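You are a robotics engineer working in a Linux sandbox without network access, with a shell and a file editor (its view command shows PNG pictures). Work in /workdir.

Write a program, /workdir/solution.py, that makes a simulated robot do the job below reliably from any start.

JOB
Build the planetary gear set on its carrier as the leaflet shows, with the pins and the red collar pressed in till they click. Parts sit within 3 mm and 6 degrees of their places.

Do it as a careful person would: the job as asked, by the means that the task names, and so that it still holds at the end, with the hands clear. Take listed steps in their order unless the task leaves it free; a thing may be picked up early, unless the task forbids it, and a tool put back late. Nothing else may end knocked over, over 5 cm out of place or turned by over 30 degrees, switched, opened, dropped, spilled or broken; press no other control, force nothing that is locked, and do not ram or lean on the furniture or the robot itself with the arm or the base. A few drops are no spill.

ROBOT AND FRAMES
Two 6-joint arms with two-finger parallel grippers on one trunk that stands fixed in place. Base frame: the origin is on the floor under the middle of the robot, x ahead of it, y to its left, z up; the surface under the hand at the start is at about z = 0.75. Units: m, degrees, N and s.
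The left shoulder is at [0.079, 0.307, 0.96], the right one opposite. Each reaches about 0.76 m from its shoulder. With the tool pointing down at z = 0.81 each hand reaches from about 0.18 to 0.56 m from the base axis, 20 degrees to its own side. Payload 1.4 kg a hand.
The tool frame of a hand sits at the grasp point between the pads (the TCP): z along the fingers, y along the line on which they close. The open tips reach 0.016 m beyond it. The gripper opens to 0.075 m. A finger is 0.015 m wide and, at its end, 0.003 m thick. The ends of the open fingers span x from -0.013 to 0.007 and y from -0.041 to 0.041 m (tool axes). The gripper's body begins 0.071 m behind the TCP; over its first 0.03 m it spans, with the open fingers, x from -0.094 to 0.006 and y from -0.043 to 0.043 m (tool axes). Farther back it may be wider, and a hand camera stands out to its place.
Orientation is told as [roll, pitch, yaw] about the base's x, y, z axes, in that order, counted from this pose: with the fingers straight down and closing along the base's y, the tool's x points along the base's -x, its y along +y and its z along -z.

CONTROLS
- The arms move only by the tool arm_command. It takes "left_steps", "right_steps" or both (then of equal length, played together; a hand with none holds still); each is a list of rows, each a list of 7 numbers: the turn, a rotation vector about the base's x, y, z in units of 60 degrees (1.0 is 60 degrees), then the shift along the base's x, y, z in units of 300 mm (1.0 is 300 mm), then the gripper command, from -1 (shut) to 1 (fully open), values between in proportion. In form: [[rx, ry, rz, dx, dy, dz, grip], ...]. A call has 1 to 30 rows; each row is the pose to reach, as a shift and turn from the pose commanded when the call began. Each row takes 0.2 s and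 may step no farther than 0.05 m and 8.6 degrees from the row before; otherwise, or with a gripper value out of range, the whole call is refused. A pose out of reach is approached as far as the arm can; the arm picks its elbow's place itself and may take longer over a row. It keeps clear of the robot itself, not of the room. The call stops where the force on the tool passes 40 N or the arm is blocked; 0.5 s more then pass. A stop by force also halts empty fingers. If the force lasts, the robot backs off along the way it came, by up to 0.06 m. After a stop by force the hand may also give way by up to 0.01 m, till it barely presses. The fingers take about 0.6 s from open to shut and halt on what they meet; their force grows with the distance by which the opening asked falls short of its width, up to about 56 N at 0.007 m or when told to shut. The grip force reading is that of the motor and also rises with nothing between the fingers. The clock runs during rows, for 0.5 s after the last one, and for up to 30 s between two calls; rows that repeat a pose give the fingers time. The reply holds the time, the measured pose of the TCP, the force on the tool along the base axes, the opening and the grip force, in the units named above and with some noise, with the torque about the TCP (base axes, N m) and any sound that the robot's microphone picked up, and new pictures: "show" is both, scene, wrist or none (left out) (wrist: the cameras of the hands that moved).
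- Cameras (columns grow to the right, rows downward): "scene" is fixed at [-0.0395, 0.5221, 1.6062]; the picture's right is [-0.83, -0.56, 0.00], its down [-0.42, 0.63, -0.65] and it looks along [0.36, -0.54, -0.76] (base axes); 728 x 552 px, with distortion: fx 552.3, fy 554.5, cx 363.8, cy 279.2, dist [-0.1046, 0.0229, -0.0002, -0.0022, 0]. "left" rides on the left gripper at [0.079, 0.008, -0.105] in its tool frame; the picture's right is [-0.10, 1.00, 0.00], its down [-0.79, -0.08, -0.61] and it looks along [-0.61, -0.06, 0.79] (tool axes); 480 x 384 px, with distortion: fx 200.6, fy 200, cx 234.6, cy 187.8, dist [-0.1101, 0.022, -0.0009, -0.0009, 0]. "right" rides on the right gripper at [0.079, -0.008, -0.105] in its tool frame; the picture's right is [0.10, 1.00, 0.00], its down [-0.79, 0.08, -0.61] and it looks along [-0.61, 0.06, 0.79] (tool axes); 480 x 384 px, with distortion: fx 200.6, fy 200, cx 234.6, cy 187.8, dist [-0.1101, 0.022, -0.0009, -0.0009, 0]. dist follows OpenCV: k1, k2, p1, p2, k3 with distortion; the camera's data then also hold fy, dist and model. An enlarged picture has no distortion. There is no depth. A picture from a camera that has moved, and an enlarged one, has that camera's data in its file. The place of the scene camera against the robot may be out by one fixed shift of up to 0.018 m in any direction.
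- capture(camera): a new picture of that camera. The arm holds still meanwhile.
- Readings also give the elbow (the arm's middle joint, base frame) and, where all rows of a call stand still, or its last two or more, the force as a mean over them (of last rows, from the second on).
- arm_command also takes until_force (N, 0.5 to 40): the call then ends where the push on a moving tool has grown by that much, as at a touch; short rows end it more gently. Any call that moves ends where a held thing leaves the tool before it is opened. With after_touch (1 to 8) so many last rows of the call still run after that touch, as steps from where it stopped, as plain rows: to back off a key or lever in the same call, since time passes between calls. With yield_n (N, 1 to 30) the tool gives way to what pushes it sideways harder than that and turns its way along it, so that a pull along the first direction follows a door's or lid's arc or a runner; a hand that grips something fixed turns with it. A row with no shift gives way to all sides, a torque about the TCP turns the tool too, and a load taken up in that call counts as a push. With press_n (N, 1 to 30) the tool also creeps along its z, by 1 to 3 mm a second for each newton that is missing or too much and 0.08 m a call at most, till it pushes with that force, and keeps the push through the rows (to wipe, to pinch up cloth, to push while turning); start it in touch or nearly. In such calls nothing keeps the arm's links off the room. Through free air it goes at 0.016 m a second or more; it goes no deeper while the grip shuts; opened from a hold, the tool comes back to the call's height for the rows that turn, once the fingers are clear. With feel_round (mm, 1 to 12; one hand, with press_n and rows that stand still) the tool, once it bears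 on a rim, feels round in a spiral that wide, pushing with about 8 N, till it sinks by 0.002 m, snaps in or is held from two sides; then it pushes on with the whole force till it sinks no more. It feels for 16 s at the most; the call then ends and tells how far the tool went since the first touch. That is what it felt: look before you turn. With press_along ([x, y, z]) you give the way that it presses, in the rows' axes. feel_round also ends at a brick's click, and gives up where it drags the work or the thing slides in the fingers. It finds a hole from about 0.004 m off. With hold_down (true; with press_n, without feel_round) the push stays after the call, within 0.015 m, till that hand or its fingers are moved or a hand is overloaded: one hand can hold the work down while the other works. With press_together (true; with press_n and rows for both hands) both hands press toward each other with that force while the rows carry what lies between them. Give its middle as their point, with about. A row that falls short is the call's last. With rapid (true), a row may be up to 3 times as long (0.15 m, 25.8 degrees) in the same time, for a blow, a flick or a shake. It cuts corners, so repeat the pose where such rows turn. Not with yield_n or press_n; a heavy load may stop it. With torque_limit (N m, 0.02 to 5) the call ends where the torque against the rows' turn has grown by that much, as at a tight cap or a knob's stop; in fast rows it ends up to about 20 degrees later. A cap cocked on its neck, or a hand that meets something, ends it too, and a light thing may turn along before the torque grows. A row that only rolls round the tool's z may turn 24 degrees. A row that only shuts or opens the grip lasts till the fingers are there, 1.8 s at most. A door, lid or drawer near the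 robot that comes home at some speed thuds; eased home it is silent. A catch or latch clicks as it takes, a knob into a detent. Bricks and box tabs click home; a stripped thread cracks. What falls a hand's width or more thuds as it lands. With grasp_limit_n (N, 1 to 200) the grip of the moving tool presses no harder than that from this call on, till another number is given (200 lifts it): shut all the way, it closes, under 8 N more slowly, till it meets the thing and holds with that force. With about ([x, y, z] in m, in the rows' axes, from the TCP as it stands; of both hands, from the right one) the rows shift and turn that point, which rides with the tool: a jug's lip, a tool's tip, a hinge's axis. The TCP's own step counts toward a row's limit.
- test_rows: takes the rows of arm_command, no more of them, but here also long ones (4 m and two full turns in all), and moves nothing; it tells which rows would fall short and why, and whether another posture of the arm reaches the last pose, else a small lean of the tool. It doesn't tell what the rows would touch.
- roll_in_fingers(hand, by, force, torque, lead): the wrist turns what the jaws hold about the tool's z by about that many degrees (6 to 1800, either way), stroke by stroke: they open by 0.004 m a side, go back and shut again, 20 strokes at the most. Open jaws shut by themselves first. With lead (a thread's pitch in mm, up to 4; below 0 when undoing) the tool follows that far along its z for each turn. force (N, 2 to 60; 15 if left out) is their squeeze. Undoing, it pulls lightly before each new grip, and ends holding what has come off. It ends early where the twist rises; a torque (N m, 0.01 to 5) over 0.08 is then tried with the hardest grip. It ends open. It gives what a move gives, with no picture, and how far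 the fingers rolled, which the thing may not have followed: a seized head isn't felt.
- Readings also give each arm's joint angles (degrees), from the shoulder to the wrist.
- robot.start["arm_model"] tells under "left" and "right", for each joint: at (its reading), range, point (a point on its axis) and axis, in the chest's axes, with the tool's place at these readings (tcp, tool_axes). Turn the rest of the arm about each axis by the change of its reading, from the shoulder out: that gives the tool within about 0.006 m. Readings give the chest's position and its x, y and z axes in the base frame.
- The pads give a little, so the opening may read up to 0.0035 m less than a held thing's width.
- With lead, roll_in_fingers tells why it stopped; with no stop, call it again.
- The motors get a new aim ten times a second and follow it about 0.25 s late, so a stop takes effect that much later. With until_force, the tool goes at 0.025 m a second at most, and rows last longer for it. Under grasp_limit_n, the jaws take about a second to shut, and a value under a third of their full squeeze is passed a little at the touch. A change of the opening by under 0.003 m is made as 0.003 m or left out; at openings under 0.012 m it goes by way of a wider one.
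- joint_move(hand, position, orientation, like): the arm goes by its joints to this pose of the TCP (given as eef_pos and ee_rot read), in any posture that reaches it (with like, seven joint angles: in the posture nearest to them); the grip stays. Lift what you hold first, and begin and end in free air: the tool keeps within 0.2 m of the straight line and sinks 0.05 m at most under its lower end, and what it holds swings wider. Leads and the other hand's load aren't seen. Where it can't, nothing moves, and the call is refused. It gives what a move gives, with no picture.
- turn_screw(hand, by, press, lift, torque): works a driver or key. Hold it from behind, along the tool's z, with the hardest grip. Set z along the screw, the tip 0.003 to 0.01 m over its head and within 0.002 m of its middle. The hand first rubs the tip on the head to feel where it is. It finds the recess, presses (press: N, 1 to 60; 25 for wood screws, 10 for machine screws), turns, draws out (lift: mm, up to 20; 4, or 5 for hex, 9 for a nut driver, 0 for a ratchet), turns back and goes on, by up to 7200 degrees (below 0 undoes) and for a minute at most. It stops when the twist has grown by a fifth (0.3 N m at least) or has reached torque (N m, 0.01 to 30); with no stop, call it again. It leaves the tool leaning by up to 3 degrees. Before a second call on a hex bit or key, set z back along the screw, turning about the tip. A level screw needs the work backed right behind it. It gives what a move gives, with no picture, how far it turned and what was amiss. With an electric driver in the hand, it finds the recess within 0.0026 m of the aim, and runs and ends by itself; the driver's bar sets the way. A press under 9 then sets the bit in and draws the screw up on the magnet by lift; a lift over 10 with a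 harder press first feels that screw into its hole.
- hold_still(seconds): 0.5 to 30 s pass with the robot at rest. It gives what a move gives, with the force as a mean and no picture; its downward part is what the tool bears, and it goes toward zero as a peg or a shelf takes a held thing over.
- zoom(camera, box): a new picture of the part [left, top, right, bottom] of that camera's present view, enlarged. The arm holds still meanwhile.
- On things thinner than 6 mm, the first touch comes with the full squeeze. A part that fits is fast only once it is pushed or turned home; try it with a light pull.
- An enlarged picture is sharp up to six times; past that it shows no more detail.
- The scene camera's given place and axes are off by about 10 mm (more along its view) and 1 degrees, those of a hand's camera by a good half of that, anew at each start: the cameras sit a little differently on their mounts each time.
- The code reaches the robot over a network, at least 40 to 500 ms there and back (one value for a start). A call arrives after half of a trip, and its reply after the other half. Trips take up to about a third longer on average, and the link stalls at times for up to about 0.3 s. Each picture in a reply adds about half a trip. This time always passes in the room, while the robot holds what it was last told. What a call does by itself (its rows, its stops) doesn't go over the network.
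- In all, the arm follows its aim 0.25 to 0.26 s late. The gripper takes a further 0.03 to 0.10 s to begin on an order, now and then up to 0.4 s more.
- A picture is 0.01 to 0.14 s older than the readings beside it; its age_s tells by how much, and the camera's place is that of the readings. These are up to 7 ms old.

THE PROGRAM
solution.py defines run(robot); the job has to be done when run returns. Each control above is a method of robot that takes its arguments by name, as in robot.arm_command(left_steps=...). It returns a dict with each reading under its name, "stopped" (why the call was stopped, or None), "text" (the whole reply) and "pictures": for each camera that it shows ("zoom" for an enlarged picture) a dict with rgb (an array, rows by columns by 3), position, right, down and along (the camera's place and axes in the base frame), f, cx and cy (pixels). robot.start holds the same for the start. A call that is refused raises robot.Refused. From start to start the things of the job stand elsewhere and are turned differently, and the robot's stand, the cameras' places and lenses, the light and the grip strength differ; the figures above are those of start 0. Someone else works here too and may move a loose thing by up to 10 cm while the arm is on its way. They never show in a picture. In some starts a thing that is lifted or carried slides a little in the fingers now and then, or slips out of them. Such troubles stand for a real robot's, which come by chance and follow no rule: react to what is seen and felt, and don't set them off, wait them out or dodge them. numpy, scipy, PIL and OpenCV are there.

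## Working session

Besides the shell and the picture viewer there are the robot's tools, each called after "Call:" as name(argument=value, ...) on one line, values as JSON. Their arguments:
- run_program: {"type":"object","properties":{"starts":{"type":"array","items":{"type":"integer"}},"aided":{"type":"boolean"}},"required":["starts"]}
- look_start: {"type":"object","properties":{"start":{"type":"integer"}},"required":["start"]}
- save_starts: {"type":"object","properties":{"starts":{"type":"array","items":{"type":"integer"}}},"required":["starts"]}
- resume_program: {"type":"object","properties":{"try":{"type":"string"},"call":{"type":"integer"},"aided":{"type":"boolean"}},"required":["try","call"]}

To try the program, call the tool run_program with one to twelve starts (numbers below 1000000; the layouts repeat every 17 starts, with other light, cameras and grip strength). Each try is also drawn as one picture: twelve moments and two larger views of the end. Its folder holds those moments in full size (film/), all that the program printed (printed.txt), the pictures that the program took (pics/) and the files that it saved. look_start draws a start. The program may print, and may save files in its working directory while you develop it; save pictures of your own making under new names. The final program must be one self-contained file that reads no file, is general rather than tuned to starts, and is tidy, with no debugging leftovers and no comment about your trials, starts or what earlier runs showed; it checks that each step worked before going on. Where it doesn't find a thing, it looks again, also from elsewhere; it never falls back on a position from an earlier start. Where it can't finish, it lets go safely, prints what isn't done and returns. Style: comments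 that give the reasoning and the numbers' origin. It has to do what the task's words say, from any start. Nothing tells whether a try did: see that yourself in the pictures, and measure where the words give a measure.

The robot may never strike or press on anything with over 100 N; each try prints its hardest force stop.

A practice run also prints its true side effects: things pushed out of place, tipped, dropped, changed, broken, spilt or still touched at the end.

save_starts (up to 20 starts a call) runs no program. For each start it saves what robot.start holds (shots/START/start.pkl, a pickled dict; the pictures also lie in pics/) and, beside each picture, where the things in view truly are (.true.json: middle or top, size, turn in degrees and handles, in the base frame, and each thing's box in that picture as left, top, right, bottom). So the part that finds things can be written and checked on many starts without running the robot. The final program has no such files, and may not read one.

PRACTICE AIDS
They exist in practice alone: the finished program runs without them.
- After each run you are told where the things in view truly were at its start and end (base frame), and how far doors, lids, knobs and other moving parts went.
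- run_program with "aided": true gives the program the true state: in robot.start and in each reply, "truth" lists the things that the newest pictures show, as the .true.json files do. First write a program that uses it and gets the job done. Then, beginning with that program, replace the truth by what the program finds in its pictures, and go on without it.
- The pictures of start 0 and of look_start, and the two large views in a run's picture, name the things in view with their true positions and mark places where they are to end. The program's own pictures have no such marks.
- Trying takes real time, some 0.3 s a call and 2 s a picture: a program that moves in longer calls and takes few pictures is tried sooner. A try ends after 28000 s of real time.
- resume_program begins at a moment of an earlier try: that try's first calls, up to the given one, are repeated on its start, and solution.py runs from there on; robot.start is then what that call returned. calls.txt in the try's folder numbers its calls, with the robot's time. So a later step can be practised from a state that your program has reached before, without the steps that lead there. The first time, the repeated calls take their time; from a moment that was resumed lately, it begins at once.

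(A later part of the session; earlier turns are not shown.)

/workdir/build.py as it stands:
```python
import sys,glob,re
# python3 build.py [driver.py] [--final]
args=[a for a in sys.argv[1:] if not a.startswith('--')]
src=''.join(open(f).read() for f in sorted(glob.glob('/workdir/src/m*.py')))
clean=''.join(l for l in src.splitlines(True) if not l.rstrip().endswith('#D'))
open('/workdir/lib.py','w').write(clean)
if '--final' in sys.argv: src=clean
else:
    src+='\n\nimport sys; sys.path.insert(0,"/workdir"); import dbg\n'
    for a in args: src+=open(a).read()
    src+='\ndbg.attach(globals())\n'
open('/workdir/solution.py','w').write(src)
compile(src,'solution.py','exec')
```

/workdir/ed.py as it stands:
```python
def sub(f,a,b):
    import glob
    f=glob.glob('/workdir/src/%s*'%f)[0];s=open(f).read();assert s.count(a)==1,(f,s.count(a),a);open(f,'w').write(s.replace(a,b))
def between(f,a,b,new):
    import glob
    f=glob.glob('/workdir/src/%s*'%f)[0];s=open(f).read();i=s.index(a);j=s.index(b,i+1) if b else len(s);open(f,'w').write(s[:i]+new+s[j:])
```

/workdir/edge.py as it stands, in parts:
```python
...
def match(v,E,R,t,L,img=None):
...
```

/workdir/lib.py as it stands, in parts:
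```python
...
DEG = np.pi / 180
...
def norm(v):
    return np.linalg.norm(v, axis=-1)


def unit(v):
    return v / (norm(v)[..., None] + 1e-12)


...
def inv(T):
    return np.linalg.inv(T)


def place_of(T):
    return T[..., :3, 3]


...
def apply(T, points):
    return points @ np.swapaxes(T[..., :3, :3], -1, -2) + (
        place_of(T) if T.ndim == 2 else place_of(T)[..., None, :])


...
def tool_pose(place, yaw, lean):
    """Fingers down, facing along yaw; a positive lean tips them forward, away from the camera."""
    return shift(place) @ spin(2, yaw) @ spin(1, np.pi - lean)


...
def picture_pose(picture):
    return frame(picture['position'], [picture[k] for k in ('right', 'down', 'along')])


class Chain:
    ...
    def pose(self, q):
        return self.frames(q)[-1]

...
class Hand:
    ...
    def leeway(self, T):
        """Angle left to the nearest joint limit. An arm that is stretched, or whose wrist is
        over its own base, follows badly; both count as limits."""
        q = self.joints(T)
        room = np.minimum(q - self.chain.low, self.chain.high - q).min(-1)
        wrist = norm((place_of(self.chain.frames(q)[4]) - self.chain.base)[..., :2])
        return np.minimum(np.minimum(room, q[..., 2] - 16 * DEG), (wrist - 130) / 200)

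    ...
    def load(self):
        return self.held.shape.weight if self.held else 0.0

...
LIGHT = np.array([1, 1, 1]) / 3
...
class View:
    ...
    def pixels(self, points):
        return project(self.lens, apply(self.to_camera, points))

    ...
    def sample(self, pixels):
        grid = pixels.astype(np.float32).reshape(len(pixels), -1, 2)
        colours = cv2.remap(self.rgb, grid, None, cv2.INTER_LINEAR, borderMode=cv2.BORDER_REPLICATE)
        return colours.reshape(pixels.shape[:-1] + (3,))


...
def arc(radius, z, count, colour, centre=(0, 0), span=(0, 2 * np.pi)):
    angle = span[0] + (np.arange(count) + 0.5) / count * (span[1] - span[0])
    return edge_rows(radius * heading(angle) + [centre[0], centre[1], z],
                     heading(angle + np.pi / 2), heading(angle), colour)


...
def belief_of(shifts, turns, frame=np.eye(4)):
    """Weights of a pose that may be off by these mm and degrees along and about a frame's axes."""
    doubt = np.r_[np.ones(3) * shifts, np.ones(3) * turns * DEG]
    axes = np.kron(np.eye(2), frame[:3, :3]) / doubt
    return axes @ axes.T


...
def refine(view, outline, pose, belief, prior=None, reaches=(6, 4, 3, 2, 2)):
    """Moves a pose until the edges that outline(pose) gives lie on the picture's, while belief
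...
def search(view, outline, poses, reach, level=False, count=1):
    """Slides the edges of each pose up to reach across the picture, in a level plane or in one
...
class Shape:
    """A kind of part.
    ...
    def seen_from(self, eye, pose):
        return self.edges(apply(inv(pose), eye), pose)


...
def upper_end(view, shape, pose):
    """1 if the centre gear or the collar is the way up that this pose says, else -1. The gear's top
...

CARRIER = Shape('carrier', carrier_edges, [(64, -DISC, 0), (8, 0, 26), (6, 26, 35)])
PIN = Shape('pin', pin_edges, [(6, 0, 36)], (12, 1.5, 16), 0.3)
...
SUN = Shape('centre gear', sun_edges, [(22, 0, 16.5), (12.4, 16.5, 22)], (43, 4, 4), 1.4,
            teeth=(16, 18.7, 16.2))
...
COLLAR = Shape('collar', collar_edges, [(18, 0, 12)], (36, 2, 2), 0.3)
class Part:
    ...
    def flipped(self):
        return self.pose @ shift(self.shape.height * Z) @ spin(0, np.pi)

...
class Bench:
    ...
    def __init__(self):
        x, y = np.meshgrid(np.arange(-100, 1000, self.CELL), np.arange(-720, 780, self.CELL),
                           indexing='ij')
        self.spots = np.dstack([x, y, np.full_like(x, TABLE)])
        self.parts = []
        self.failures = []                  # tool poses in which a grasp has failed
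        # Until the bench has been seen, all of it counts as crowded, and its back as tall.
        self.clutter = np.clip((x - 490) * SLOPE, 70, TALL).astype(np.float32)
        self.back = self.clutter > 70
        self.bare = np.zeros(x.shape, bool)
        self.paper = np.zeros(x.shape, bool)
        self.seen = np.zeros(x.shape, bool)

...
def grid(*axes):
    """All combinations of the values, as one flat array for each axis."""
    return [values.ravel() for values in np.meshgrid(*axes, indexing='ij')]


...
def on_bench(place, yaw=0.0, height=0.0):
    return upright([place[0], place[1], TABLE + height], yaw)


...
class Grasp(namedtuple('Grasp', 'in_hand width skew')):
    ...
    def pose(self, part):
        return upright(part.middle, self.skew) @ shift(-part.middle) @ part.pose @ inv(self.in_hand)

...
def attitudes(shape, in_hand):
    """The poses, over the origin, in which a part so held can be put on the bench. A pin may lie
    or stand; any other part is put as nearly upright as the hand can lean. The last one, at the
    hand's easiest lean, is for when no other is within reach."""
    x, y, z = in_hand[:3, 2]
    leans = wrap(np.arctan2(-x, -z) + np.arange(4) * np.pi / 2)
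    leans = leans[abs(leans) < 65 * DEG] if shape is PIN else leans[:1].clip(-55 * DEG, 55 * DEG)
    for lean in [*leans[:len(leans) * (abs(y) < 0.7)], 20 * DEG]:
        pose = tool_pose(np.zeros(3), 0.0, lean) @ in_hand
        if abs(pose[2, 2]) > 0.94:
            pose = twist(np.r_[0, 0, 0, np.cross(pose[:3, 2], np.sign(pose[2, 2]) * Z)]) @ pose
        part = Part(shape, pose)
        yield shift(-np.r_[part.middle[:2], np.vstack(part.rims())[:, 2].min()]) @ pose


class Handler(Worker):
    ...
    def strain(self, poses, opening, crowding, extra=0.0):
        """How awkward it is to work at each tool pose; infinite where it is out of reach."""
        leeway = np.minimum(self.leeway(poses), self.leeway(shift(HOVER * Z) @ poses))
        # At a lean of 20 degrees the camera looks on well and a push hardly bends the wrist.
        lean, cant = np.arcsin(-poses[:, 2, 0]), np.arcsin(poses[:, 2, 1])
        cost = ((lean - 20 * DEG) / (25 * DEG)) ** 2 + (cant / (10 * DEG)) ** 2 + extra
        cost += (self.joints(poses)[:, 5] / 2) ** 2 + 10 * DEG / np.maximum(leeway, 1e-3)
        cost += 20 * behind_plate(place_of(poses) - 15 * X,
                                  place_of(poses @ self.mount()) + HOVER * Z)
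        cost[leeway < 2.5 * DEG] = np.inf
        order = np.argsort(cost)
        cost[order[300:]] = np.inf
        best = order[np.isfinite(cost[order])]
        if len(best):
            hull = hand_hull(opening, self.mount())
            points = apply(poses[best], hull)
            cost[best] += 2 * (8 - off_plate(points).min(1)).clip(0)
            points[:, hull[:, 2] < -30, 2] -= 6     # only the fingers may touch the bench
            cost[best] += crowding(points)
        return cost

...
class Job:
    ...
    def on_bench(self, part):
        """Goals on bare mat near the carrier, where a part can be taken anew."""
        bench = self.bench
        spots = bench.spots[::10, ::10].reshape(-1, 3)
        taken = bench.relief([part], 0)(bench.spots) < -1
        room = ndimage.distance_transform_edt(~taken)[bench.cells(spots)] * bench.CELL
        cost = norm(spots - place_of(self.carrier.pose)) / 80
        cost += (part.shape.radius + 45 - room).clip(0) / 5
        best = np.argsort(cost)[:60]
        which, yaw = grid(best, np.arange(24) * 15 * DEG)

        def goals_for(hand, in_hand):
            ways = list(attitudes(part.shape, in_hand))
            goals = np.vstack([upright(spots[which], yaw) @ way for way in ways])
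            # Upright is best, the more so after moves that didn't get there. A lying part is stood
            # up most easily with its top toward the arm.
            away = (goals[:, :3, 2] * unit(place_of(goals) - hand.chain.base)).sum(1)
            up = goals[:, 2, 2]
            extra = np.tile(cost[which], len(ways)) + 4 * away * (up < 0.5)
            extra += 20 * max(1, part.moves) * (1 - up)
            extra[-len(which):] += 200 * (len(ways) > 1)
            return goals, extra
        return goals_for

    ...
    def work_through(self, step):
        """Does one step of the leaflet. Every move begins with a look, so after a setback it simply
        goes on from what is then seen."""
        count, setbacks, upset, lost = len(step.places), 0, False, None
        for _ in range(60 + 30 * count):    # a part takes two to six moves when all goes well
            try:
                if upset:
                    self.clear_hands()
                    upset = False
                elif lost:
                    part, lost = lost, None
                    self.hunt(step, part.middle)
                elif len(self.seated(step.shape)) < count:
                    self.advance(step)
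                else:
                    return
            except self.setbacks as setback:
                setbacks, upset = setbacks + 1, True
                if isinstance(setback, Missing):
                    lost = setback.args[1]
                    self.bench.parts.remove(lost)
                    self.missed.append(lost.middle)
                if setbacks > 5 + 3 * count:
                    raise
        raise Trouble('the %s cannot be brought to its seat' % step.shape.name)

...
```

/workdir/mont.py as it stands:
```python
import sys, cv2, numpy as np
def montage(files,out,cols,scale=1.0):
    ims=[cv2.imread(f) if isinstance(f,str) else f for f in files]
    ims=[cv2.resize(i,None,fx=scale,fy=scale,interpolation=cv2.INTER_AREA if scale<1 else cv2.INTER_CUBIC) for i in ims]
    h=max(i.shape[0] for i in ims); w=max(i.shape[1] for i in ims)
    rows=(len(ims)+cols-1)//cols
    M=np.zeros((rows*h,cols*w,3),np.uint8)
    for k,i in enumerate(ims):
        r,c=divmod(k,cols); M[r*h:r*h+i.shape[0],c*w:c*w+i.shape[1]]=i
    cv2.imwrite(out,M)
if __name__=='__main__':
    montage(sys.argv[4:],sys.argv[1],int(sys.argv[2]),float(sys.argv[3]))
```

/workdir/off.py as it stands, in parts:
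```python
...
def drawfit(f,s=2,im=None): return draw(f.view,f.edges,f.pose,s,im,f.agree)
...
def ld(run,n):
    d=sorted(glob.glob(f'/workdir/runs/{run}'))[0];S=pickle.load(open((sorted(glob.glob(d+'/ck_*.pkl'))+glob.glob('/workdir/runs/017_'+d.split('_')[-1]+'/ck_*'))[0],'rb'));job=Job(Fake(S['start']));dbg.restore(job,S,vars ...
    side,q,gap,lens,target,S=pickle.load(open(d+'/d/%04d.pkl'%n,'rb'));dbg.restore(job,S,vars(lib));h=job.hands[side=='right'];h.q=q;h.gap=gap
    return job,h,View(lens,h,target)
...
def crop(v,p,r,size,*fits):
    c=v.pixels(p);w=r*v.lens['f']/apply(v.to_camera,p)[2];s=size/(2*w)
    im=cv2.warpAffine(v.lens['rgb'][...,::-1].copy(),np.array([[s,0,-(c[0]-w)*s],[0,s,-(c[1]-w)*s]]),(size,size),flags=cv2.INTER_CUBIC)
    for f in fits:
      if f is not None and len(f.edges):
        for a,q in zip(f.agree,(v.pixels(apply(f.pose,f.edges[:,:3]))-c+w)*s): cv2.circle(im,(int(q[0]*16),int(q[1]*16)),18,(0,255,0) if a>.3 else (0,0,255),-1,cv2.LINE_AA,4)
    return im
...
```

View /workdir/runs/043_start141/film.png

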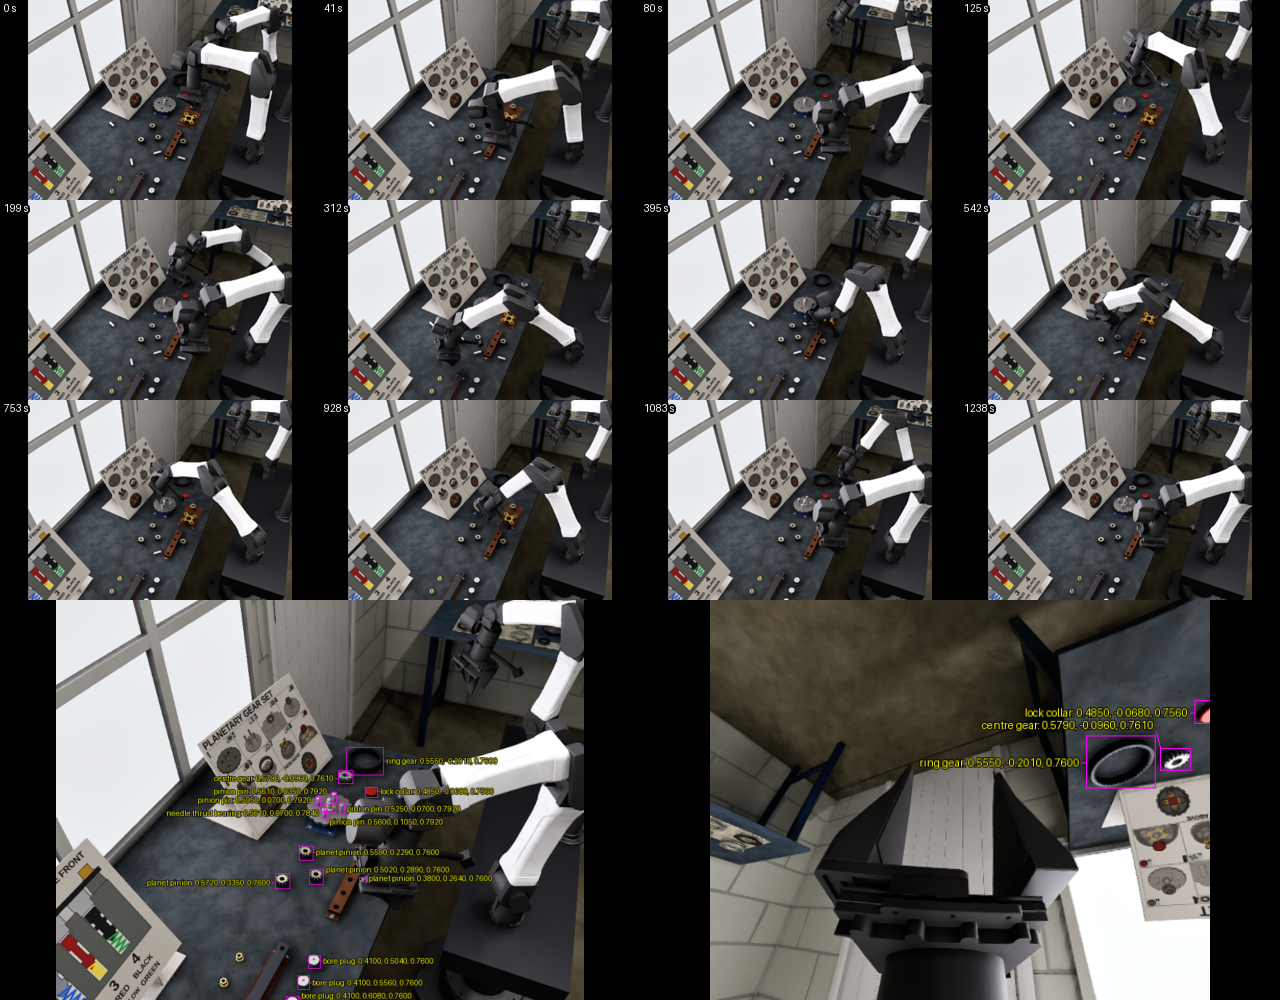

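```bash
cd /workdir; ls runs/043_start141/pics | grep png | tail -14 | tr '\n' ' '; rm -f v/a.png; python3 - <<'EOF'
from PIL import Image, ImageDraw
import glob,json
fs=sorted(glob.glob('runs/043_start141/pics/*_zoom.png'))[-12:]
W,H=400,320
M=Image.new('RGB',(W*4,H*3))
for i,f in enumerate(fs):
    im=Image.open(f).convert('RGB').resize((W,H));d=ImageDraw.Draw(im);j=json.load(open(f[:-3]+'json'))
    d.text((4,4),f[-12:-9]+' '+str([round(v,3) for v in j['position']])+' '+str([round(v,2) for v in j['along']]),fill='yellow');M.paste(im,(i%4*W,i//4*H))
M.save('v/a.png')
EOF
```

```text
567_zoom.png 571_zoom.png 582_zoom.png 585_zoom.png 590_zoom.png 593_zoom.png 597_zoom.png 603_zoom.png 617_zoom.png 633_zoom.png 638_zoom.png 645_zoom.png 656_zoom.png 665_zoom.png 
```

View /workdir/v/a.png

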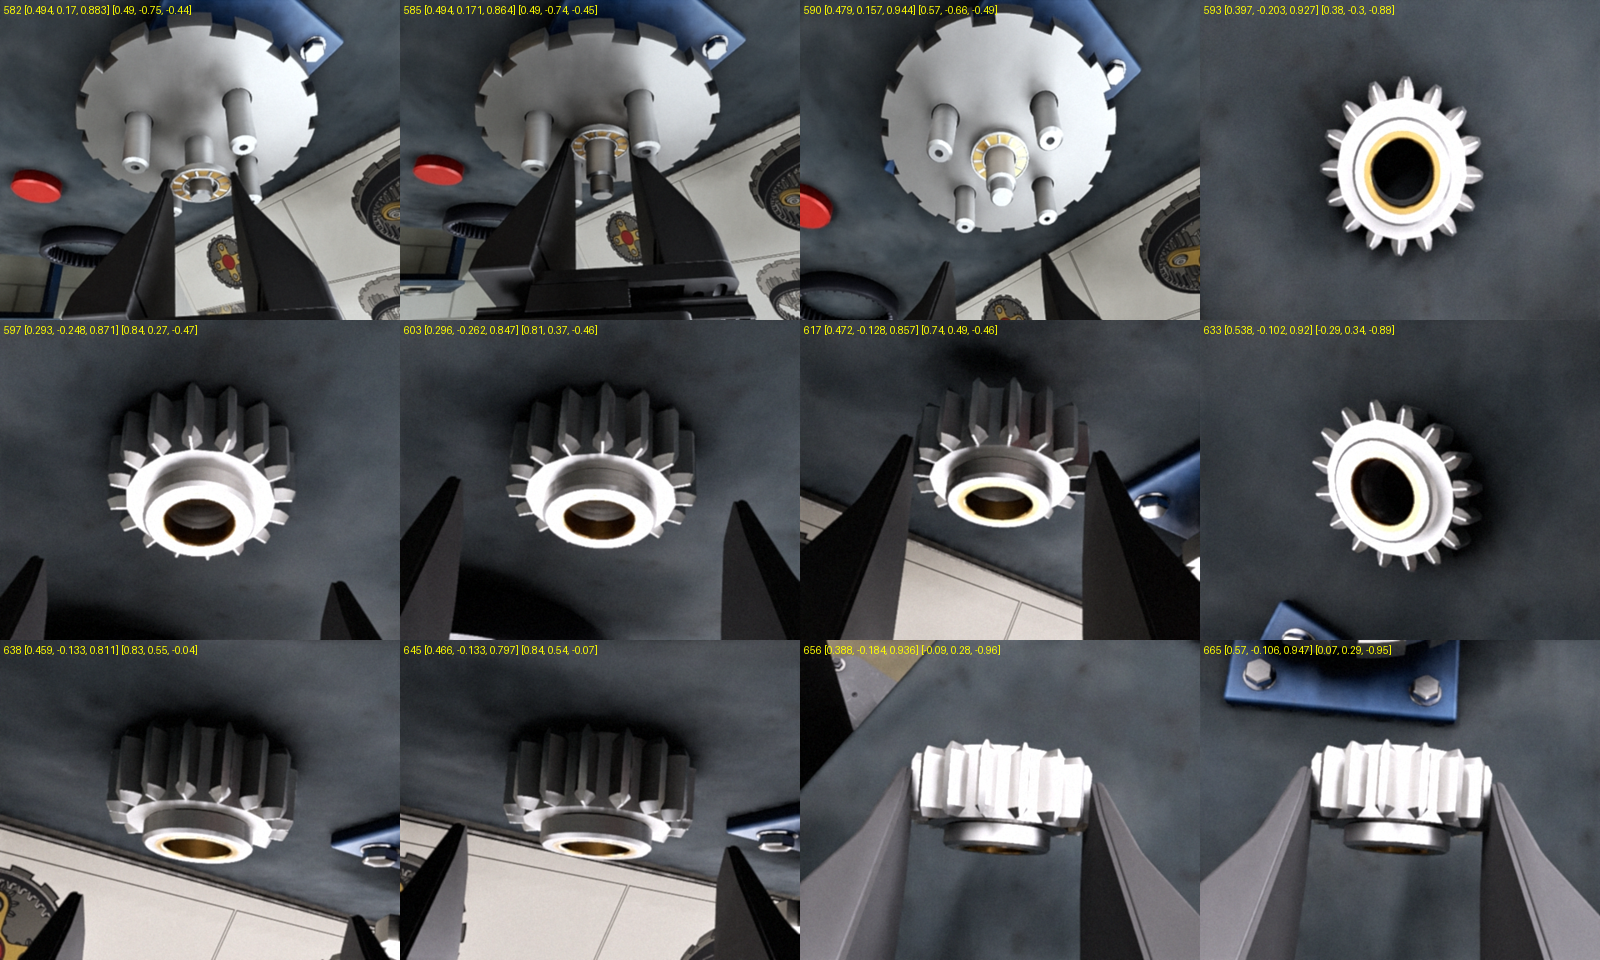

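```bash
cd /workdir; cat off.py | head -50; cat runs/043_start141/pics/633_zoom.json; grep -h "upper end" runs/04[12]*/log.txt | cut -c1-140 | head -50
```

```text
# offline helpers
import pickle,glob,json,re,cv2,numpy as np
from lib import *
from mont import montage
np.set_printoptions(precision=2,suppress=True,linewidth=170)
class Fake:
    Refused=KeyError
    def __init__(s,start): s.start=start
def mkview(hands,d):
    h=hands[d[0]];h.q=d[1];h.gap=d[2];v=View(d[3],h,d[4] if len(d)>4 else None)
    if v.target is None:
        r=v.pose[:3,:3]@[(240-d[3]['cx'])/d[3]['f'],(192-d[3]['cy'])/d[3]['f'],1];v.target=v.eye+r*(760-v.eye[2])/r[2]
    return v
def load(f):
    D=pickle.load(open(f,'rb'));b=Bench();H={s:Worker(Fake(D['start']),s,b) for s in('left','right')}
    for s in H:
        if s in D: H[s].errors=np.r_[D[s]['errors'],0,0,0][:18]
    return D,b,H
NAMES={'pinion pin':PIN,'planet pinion':PINION,'centre gear':SUN,'ring gear':RING,'lock collar':COLLAR,'needle thrust bearing':BEARING,'star plate':STAR}
def truth(s):
    seen={}
    for f in sorted(glob.glob(f'/workdir/shots/{s%17}/**/*.true.json',recursive=True)):
        for t in json.load(open(f))['things']:
            if t['name'] in NAMES: seen[(t['name'],tuple(t['centre']))]=(NAMES[t['name']],np.array(t['centre'])*1000,t)
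    L=list(seen.values());sp=[t for t in L if t[0] is STAR][0][1]
    return L,np.array([sp[0]+155,sp[1]-36,782])
def draw(v,E=None,T=None,s=2,im=None,agree=None,col=(0,255,0)):
    if im is None: im=cv2.resize(v.lens['rgb'][...,::-1],None,fx=s,fy=s,interpolation=cv2.INTER_CUBIC)
    if E is not None:
      for i,u in enumerate((v.pixels(apply(T,E[:,:3]))+.5)*s-.5):
        if abs(u).max()<1e4: cv2.circle(im,(int(u[0]*16),int(u[1]*16)),18,col if agree is None or agree[i]>.3 else (0,0,255),-1,cv2.LINE_AA,4)
    return im
def drawfit(f,s=2,im=None): return draw(f.view,f.edges,f.pose,s,im,f.agree)
def fitdims(make,p0,free,items,its=4,doubt=(20,20,20,.2,.2,.2)):
    """items: [view,pose]; make(p)->edges(eye)"""
    p=np.array(p0,float)
    for it in range(its):
        H=1e-3*np.eye(len(free));g=0;fits=[]
        for item in items:
            v,T=item[:2];db=item[2] if len(item)>2 else doubt
            def ol(T,p=None):
                E=make(P if p is None else p)(apply(inv(T),v.eye));return E[~v.behind_fingers(apply(T,E[:,:3]))]
            P=p;f=refine(v,ol,T,db,prior=item[3] if len(item)>3 else None);item[1]=T=f.pose;fits.append(f);E=f.edges
            if len(E)<10: continue
            found,n,w=trace(v,E,T,3);X_=apply(T,E[:,:3]);u=v.pixels(X_);r=((found-u)*n).sum(1)
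            Jt=np.stack([((v.pixels(X_+.01*e)-u)*n).sum(1)/.01 for e in np.eye(3)],1);J=np.c_[Jt,np.cross(X_-place_of(T),Jt)];Jp=[]
            for k in free:
                E2=ol(T,p+1e-3*np.eye(len(p))[k]);j=norm(E[:,None,:3]-E2[None,:,:3]).argmin(1);d=((v.pixels(apply(T,E2[j,:3]))-u)*n).sum(1)/1e-3;Jp.append(np.where(abs(d)<100,d,0))
            Jp=np.array(Jp).T;W=w/(1+(r/1.5)**2);B=np.diag(1/np.array(db)**2)
            Jp=Jp-J@np.linalg.solve((J.T*W)@J+B,(J.T*W)@Jp);H=H+(Jp.T*W)@Jp;g=g+(Jp.T*W)@r
{"position": [0.5379, -0.1022, 0.9199], "right": [-0.7676, -0.6409, 0.0028], "down": [-0.5719, 0.687, 0.4483], "along": [-0.2892, 0.3425, -0.8939], "f": 606.9, "cx": 513.2, "cy": 486.7, "age_s": 0.043} 633 upper end -0.03 -0.02 1.00
 717 upper end 0.75 -0.33 1.00
1197 upper end 0.15 -0.68 1.00
1285 upper end 0.14 -0.81 1.00
1400 upper end -0.00 0.00 1.00
 631 upper end 0.60 -0.34 0.99
1077 upper end 0.09 -0.82 1.00
1150 upper end -0.02 0.01 0.98
 634 upper end 0.04 -0.03 1.00
 740 upper end 0.77 -0.40 1.00
1123 upper end -0.06 -0.92 1.00
1167 upper end -0.25 -0.92 1.00
1272 upper end 0.01 -0.02 1.00
 732 upper end 0.78 -0.37 1.00
1125 upper end -0.02 -0.00 1.00
 701 upper end 0.69 -0.38 1.00
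```

```bash
cd /workdir; grep -n -A14 "^def ld" off.py; grep -n -B1 -A3 "upper end" src/*.py | cut -c1-220; cat > o57.py <<'EOF'
from off import *
from PIL import Image
import json
class FV(View):
    def __init__(s,f):
        j=json.load(open(f[:-3]+'json'));j['rgb']=np.array(Image.open(f).convert('RGB'));s.lens=j
        s.rgb=cv2.GaussianBlur(j['rgb'].astype(np.float32),(0,0),.7);s.pose=picture_pose(j);s.eye=place_of(s.pose);s.to_camera=inv(s.pose)
        r=s.pose[:3,:3]@[(240-j['cx'])/j['f'],(192-j['cy'])/j['f'],1];s.target=s.eye+r*(765-s.eye[2])/r[2]
if __name__=='__main__':
  ims=[]
  for n in (593,633):
    v=FV(f'runs/043_start141/pics/{n}_zoom.png');ol=lambda T:SUN.seen_from(v.eye,T)
    s,T=search(v,ol,[on_bench(v.target,0,h) for h in(-20,-10,0,10,20)],30)[0];f=refine(v,ol,T,belief_of(10,4));print(s,f.support,place_of(f.pose))
    for r in(8.4,8.7,9,9.3,9.6,10.3,11.2):
        print(r,np.median(v.sample(v.pixels(apply(f.pose,arc(r,22,32,LIGHT)[:,:3]))[None])[0],0))
    print(upper_end(v,SUN,f.pose));ims.append(drawfit(f,2))
  cv2.imwrite('v/a.png',np.hstack(ims))
EOF
rm -f v/a.png; python3 o57.py
```

```text
66:def ld(run,n):
67-    d=sorted(glob.glob(f'/workdir/runs/{run}'))[0];S=pickle.load(open((sorted(glob.glob(d+'/ck_*.pkl'))+glob.glob('/workdir/runs/017_'+d.split('_')[-1]+'/ck_*'))[0],'rb'));job=Job(Fake(S['start']));dbg.restore(job,S,vars(lib))
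68-    side,q,gap,lens,target,S=pickle.load(open(d+'/d/%04d.pkl'%n,'rb'));dbg.restore(job,S,vars(lib));h=job.hands[side=='right'];h.q=q;h.gap=gap
69-    return job,h,View(lens,h,target)
70-def nearest(job,p,shape=None): return min([x for x in job.bench.parts if shape in(None,x.shape)],key=lambda x:norm(x.middle-p))
71-def crop(v,p,r,size,*fits):
72-    c=v.pixels(p);w=r*v.lens['f']/apply(v.to_camera,p)[2];s=size/(2*w)
73-    im=cv2.warpAffine(v.lens['rgb'][...,::-1].copy(),np.array([[s,0,-(c[0]-w)*s],[0,s,-(c[1]-w)*s]]),(size,size),flags=cv2.INTER_CUBIC)
74-    for f in fits:
75-      if f is not None and len(f.edges):
76-        for a,q in zip(f.agree,(v.pixels(apply(f.pose,f.edges[:,:3]))-c+w)*s): cv2.circle(im,(int(q[0]*16),int(q[1]*16)),18,(0,255,0) if a>.3 else (0,0,255),-1,cv2.LINE_AA,4)
77-    return im
78-def label(im,t): cv2.putText(im,t,(3,14),0,.5,(0,255,255));return im
79-dbg.attach(vars(lib))
src/m4_parts.py-75-def socket_end(view, pose):
src/m4_parts.py:76:    """Which end of a pin has the socket that the leaflet shows on top: 1 for the upper end of this
src/m4_parts.py-77-    pose, -1 for the other, 0 if this view doesn't tell. The plain end varies in grey by under 3 %,
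src/m4_parts.py-78-    the other by over 9 %, except from straight ahead, where the socket's wall doesn't show."""
src/m4_parts.py-79-    facing = unit(view.eye - apply(pose, 18 * Z)) @ pose[:3, 2]
--
src/m4_parts.py-152-    step = np.median(inner - outer, 0)
src/m4_parts.py:153:    dbg.log('upper end', step[0] - step[2], step.mean(), pose[2, 2])  #D
src/m4_parts.py-154-    return np.sign(pose[2, 2] * (step[0] - step[2] - 0.25 if shape is SUN else step.mean() + 0.25))
src/m4_parts.py-155-
src/m4_parts.py-156-
0.8912324 0.9438618818918864 [ 409.31 -209.    743.16]
8.4 [196.41 160.34  96.98]
8.7 [247.41 213.66 132.57]
9 [253.54 219.6  134.54]
9.3 [252.49 219.57 137.06]
9.6 [249.28 222.25 155.46]
10.3 [254.65 253.77 249.8 ]
11.2 [254.46 254.51 254.44]
1.0
0.8566683 0.8428242223603385 [585.2  -56.51 748.  ]
8.4 [201.09 188.87 168.62]
8.7 [249.21 246.4  229.56]
9 [254.38 254.11 238.28]
9.3 [254.36 254.3  239.44]
9.6 [254.33 254.31 242.16]
10.3 [254.49 254.62 253.45]
11.2 [254.3  254.32 254.35]
-1.0
```

```bash
cd /workdir; cat > o58.py <<'EOF'
from o57 import *
import re,os,pickle
items=[]
for lg in sorted(glob.glob('runs/03[3-9]*/log.txt')+glob.glob('runs/04[012]*/log.txt')):
    for l in open(lg):
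        m=re.match(r'\s*(\d+) spot centre gear \[\S+ \S+\] \[.*tilt (\d+)',l)
        if m and (int(m[2])<10 or int(m[2])>170): items.append((lg.split('/')[1],int(m[1]),int(m[2])))
print(len(items),sum(t>90 for *_,t in items))
out=[]
RAD=np.arange(8.5,17,.25)
def prof(v,T):
    return np.array([np.median(np.log(v.sample(v.pixels(apply(T,arc(r,22,48,LIGHT)[:,:3]))[None])[0]+20),0) for r in RAD])
for run,n,t in items:
    try: job,h,v=ld(run,n)
    except Exception as e: continue
    ol=lambda T:SUN.seen_from(v.eye,T)
    s,T=search(v,ol,[on_bench(v.target,0,0)],20)[0];f=refine(v,ol,T,belief_of([8,8,2],2))
    out.append((run,n,t,f.support,unit(v.eye-v.target)[2],prof(v,f.pose),crop(v,place_of(f.pose)+18*Z,27,130)))
for n in (593,633):
    v=FV(f'runs/043_start141/pics/{n}_zoom.png');ol=lambda T:SUN.seen_from(v.eye,T)
    s,T=search(v,ol,[on_bench(v.target,0,h) for h in(-20,-10,0,10,20)],30)[0];f=refine(v,ol,T,belief_of(10,4))
    out.append(('043',n,0,f.support,unit(v.eye-v.target)[2],prof(v,f.pose),crop(v,place_of(f.pose)+18*Z,27,130)))
pickle.dump((RAD,out),open('o58.pkl','wb'))
EOF
time python3 o58.py; cat > o59.py <<'EOF'
import pickle,numpy as np,cv2
RAD,out=pickle.load(open('o58.pkl','rb'))
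rows=[]
for run,n,t,s,c,P,im in out:
    st=P[2]-P[11];g=P.mean(1)
    rows.append((t>90,st[0]-st[2],g[11]-g[(RAD>11.4)&(RAD<13.6)].min(),s,c,run,n,im))
for up in (0,1):
    R=sorted([r for r in rows if r[0]==up],key=lambda r:r[1]*(1-2*up));print(up,len(R))
    for r in R[:12]: print('  %.2f %.2f  %.2f %.2f'%r[1:5],r[5:7])
    print(' hub',np.round(np.percentile([r[2] for r in R],[0,5,25,50,100]),2))
A=sorted([r for r in rows if not r[0]],key=lambda r:r[1])[:10];B=[r for r in rows if r[0]][:10];B+=[B[0]]*(10-len(B))
cv2.imwrite('v/a.png',np.vstack([np.hstack([r[-1] for r in L]) for L in (A,B)]))
EOF
rm -f v/a.png; python3 o59.py
```

```text
69 4
0 67
  0.06 0.46  0.84 0.93 ('043', 633)
  0.52 0.41  1.00 1.00 ('041_start106', 596)
  0.57 0.63  0.99 1.00 ('041_start112', 623)
  0.57 0.45  0.94 1.00 ('043', 593)
  0.57 0.36  0.98 1.00 ('036_start3', 627)
  0.59 0.48  1.00 1.00 ('036_start0', 587)
  0.59 0.36  0.98 1.00 ('036_start3', 593)
  0.60 0.51  0.97 1.00 ('039_start51', 558)
  0.60 0.46  0.99 1.00 ('041_start113', 653)
  0.62 0.37  0.98 1.00 ('042_start121', 631)
  0.62 0.37  0.99 1.00 ('041_start113', 559)
  0.62 0.34  0.94 1.00 ('039_start65', 663)
 hub [0.11 0.25 0.38 0.45 0.68]
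1 4
  0.03 0.00  0.54 1.00 ('042_start125', 634)
  0.03 0.00  0.62 1.00 ('042_start120', 628)
  0.00 -0.00  0.59 1.00 ('042_start123', 623)
  -0.02 0.00  0.60 1.00 ('042_start120', 633)
 hub [-0. -0. -0.  0.  0.]
real	0m4.500s
user	0m3.171s
sys	0m0.301s
```

View /workdir/v/a.png

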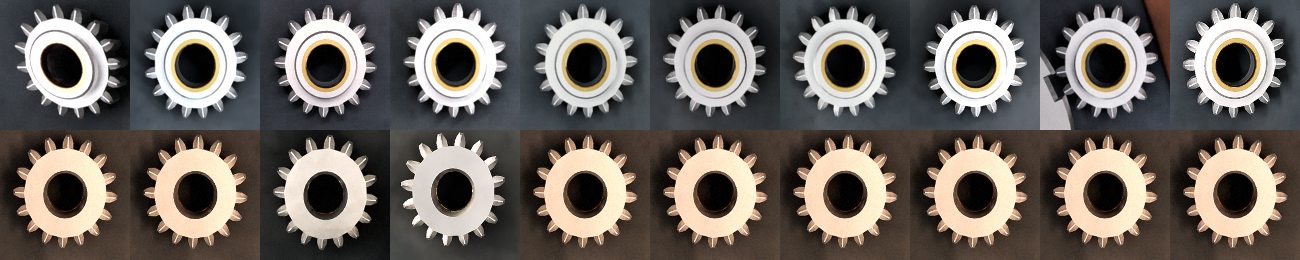

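```bash
cd /workdir; python3 - <<'EOF'
import pickle,numpy as np
RAD,out=pickle.load(open('o58.pkl','rb'))
m=(RAD>9.2)&(RAD<13.6)
for name,f in (('grey',lambda P:np.ptp(P[m].mean(1))),('blue',lambda P:np.ptp(P[m,2]))):
    print(name,np.round(sorted(f(o[5]) for o in out if o[2]<90)[:6],2),np.round([f(o[5]) for o in out if o[2]>90],2))
EOF
sed -n 143,156p src/m4_parts.py; grep -n "upper_end" -B2 -A3 src/m8_handling.py; grep -n -A32 "def on_bench(self" src/m9_job.py | grep '#D'; grep -n "def restore" -A14 dbg.py | cut -c1-200; grep -n "def snap" -A8 dbg.py | cut -c1-200
```

```text
grey [0.34 0.36 0.36 0.36 0.37 0.37] [0.04 0.03 0.09 0.03]
blue [0.47 0.56 0.57 0.6  0.63 0.64] [0.04 0.03 0.09 0.03]


def upper_end(view, shape, pose):
    """1 if the centre gear or the collar is the way up that this pose says, else -1. The gear's top
    shows a brass bush, with twice the red over blue of the steel round it; the collar's underside
    shows a bore, which is darker than the face by over a third."""
    z = shape.height * (pose[2, 2] > 0)
    rings = np.array([arc(radius, z, 32, LIGHT) for radius in (9 if shape is SUN else 4.5, 11.2)])
    inner, outer = np.log(view.sample(view.pixels(apply(pose, rings[..., :3]))) + 20)
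    step = np.median(inner - outer, 0)
    dbg.log('upper end', step[0] - step[2], step.mean(), pose[2, 2])  #D
    return np.sign(pose[2, 2] * (step[0] - step[2] - 0.25 if shape is SUN else step.mean() + 0.25))


171-        end = socket_end(view, part.pose) if shape is PIN else 1
172-        if shape in (SUN, COLLAR) and not part.lies:
173:            end = upper_end(view, shape, part.pose)
174-        if end < 0:
175-            part.pose = part.flipped()
176-        if end or part.doubts > 2:
46:def restore(job,S,G):
47-    sh={v.name:v for v in G.values() if isinstance(v,G['Shape'])};b=job.bench;b.parts=[]
48-    for d in S['parts']:
49-        p=G['Part'](sh[d['shape']],d['pose']);vars(p).update({k:v for k,v in d.items() if k!='shape'});b.parts.append(p)
50-    vars(b).update(S['maps'])
51-    for h,d in zip(job.hands,S['hands']):
52-        vars(h).update(d);h.held=None if d['held'] is None else b.parts[d['held']]
53-        if h.held is None: h.in_hand=np.eye(4)
54-    job.carrier=b.parts[0] if b.parts else None
55-def key(r): return '%.1f'%r['time_s']
56-def check(tag):
57-    if P.ln!=P.n or tag!='survey': return
58-    pickle.dump(dict(n=P.n,start=P.start,**state(JOB[0])),open('ck_%04d_t%s_%s.pkl'%(P.n,key(P.last),tag.replace(' ','_')),'wb'));log('CHECKPOINT',tag,key(P.last))
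59-def begin(robot,job):
60-    global P
```

```bash
cd /workdir; cat > e44.py <<'EOF'
from ed import *
between('m4','def upper_end(view, shape, pose):','CARRIER = Shape(','''def upper_end(view, shape, pose):
    """1 if the centre gear or the collar is the way up that this pose says, else -1. From its bush
    to the rim of its hub, the gear's top varies in grey by over 30 %, its underside by under 10 %.
    The collar's underside shows a bore, which is darker than the face by over a third."""
    radii = np.arange(9.25, 13.6, 0.25) if shape is SUN else (4.5, 11.2)
    rings = np.array([arc(radius, shape.height * (pose[2, 2] > 0), 32, LIGHT) for radius in radii])
    grey = np.median(np.log(view.sample(view.pixels(apply(pose, rings[..., :3]))).mean(-1) + 20), 1)
    dbg.log('upper end', np.ptp(grey), grey[0] - grey[1], pose[2, 2])  #D
    return np.sign(pose[2, 2] * (np.ptp(grey) - 0.2 if shape is SUN else grey[0] - grey[1] + 0.25))


''')
sub('m8',"        if shape in (SUN, COLLAR) and not part.lies:\n","        if shape in (SUN, COLLAR) and shape in self.bench.strayed and not part.lies:\n")
sub('m5',"""        self.failures = []                  # tool poses in which a grasp has failed
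""","""        self.failures = []                  # tool poses in which a grasp has failed
        self.strayed = set()                # kinds of part that were lost, and may have tumbled
""")
sub('m9',"""                    self.missed.append(lost.middle)
""","""                    self.bench.strayed.add(lost.shape)
                    self.missed.append(lost.middle)
""")
sub('m8',"leans[:1].clip(-55 * DEG, 55 * DEG)","leans[:1].clip(-35 * DEG, 55 * DEG)")
sub('m9',"""        best = np.argsort(cost)[:60]
        which, yaw = grid(best, np.arange(24) * 15 * DEG)

        def goals_for(hand, in_hand):
""","""        order = np.argsort(cost)

        def goals_for(hand, in_hand):
            # The best spots may all lie beyond the carrier, so some in easy reach are added.
            easy = order[abs(norm(spots[order] - hand.chain.base) - 460) < 90]
            which, yaw = grid(np.union1d(order[:60], easy[:8]), np.arange(24) * 15 * DEG)
""")
EOF
python3 e44.py; python3 build.py; grep -n -A26 "def upper_end" src/m4_parts.py | tail -18 | cut -c1-110 | head -8; cat > o60.py <<'EOF'
from off import *
import lib
job,h,v=ld('042_start120',628)
print(h.side,h.chain.base)
for lean in (-35,-20,0,20,40,55):
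    ok=[]
    for d in range(100,800,10):
        p=np.r_[h.chain.base[:2]+d*np.array([np.cos(.3),np.sin(.3)]),770]
        if h.leeway(tool_pose(p,.3,lean*DEG))>2.5*DEG: ok.append(d)
    print(lean,ok[:1],ok[-1:], norm(np.array([ok[-1],h.chain.base[2]-750])))
from o57 import FV
for run,n in(('042_start120',628),('042_start125',634),('042_start123',623),('041_start106',596)):
    job,h,v=ld(run,n);ol=lambda T:SUN.seen_from(v.eye,T)
    s,T=search(v,ol,[on_bench(v.target,0,0)],20)[0];f=refine(v,ol,T,belief_of([8,8,2],2));print(run,upper_end(v,SUN,f.pose),upper_end(v,SUN,Part(SUN,f.pose).flipped()))
v=FV('runs/043_start141/pics/633_zoom.png');ol=lambda T:SUN.seen_from(v.eye,T)
s,T=search(v,ol,[on_bench(v.target,0,h) for h in(-20,-10,0,10,20)],30)[0];f=refine(v,ol,T,belief_of(10,4));print(upper_end(v,SUN,f.pose),upper_end(v,SUN,Part(SUN,f.pose).flipped()))
r=[]
for lg in sorted(glob.glob('runs/03[6-9]*/log.txt')+glob.glob('runs/04[012]*/log.txt')):
    for l in open(lg):
        m=re.match(r'\s*(\d+) spot collar \[\S+ \S+\] \[.*tilt (\d+)',l)
        if m and (int(m[2])<10 or int(m[2])>170):
            try: job,h,v=ld(lg.split('/')[1],int(m[1]))
            except Exception: continue
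            ol=lambda T:COLLAR.seen_from(v.eye,T)
            s,T=search(v,ol,[on_bench(v.target,0,0)],20)[0];f=refine(v,ol,T,belief_of([8,8,2],2));r.append((int(m[2])>90,upper_end(v,COLLAR,f.pose)))
import collections;print(collections.Counter(r))
EOF
python3 o60.py
```

```text
154-
155-
156-CARRIER = Shape('carrier', carrier_edges, [(64, -DISC, 0), (8, 0, 26), (6, 26, 35)])
157-PIN = Shape('pin', pin_edges, [(6, 0, 36)], (12, 1.5, 16), 0.3)
158-BEARING = Shape('bearing', bearing_edges, [(16.5, 0, 4)], (33, 0, -1.5), 0.2)
159-SUN = Shape('centre gear', sun_edges, [(22, 0, 16.5), (12.4, 16.5, 22)], (43, 4, 4), 1.4,
160-            teeth=(16, 18.7, 16.2))
161-PINION = Shape('pinion', pinion_edges, [(16.5, 0, 20)], (32, 4, 7), 0.8, teeth=(12, 13.5, 19.5))
left [ 59.9 299.9 960.1]
-35 [100] [330] 391.20584095843964
-20 [100] [410] 460.6973084358101
0 [110] [490] 533.14351726341
20 [160] [570] 607.4882797223333
40 [250] [650] 683.1120039934885
55 [300] [700] 730.8501966887605
042_start120 -1.0 1.0
042_start125 -1.0 1.0
042_start123 -1.0 1.0
041_start106 1.0 -1.0
1.0 -1.0
Counter({(False, np.float64(1.0)): 42, (True, np.float64(-1.0)): 13})
```

```bash
cd /workdir; echo "{158: {'centre':'flip'}, 159: {'centre':'flip','collar':'flip'}, 160: {'centre':'lie','collar':'lie'}}" > drop; grep -n -A8 "^def spec" dbg.py | cut -c1-160
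```

```text
78:def spec():
79-    if not os.path.exists('/workdir/drop'): return None
80-    st=int(os.getcwd().split('start')[-1]);return st,eval(open('/workdir/drop').read()).get(st)
81-def drop(hand,step):
82-    sp=spec()
83-    if not sp or not sp[1]: return
84-    k=step.shape.name.split()[0];n=DROPS.get(k,0)
85-    if isinstance(sp[1].get(k,0),str) or n>=sp[1].get(k,0): return
86-    DROPS[k]=n+1;TR[k]=0;rng=np.random.default_rng([sp[0],n,len(k)]);a=rng.uniform(0,6.28);r=rng.uniform(0,28)
```

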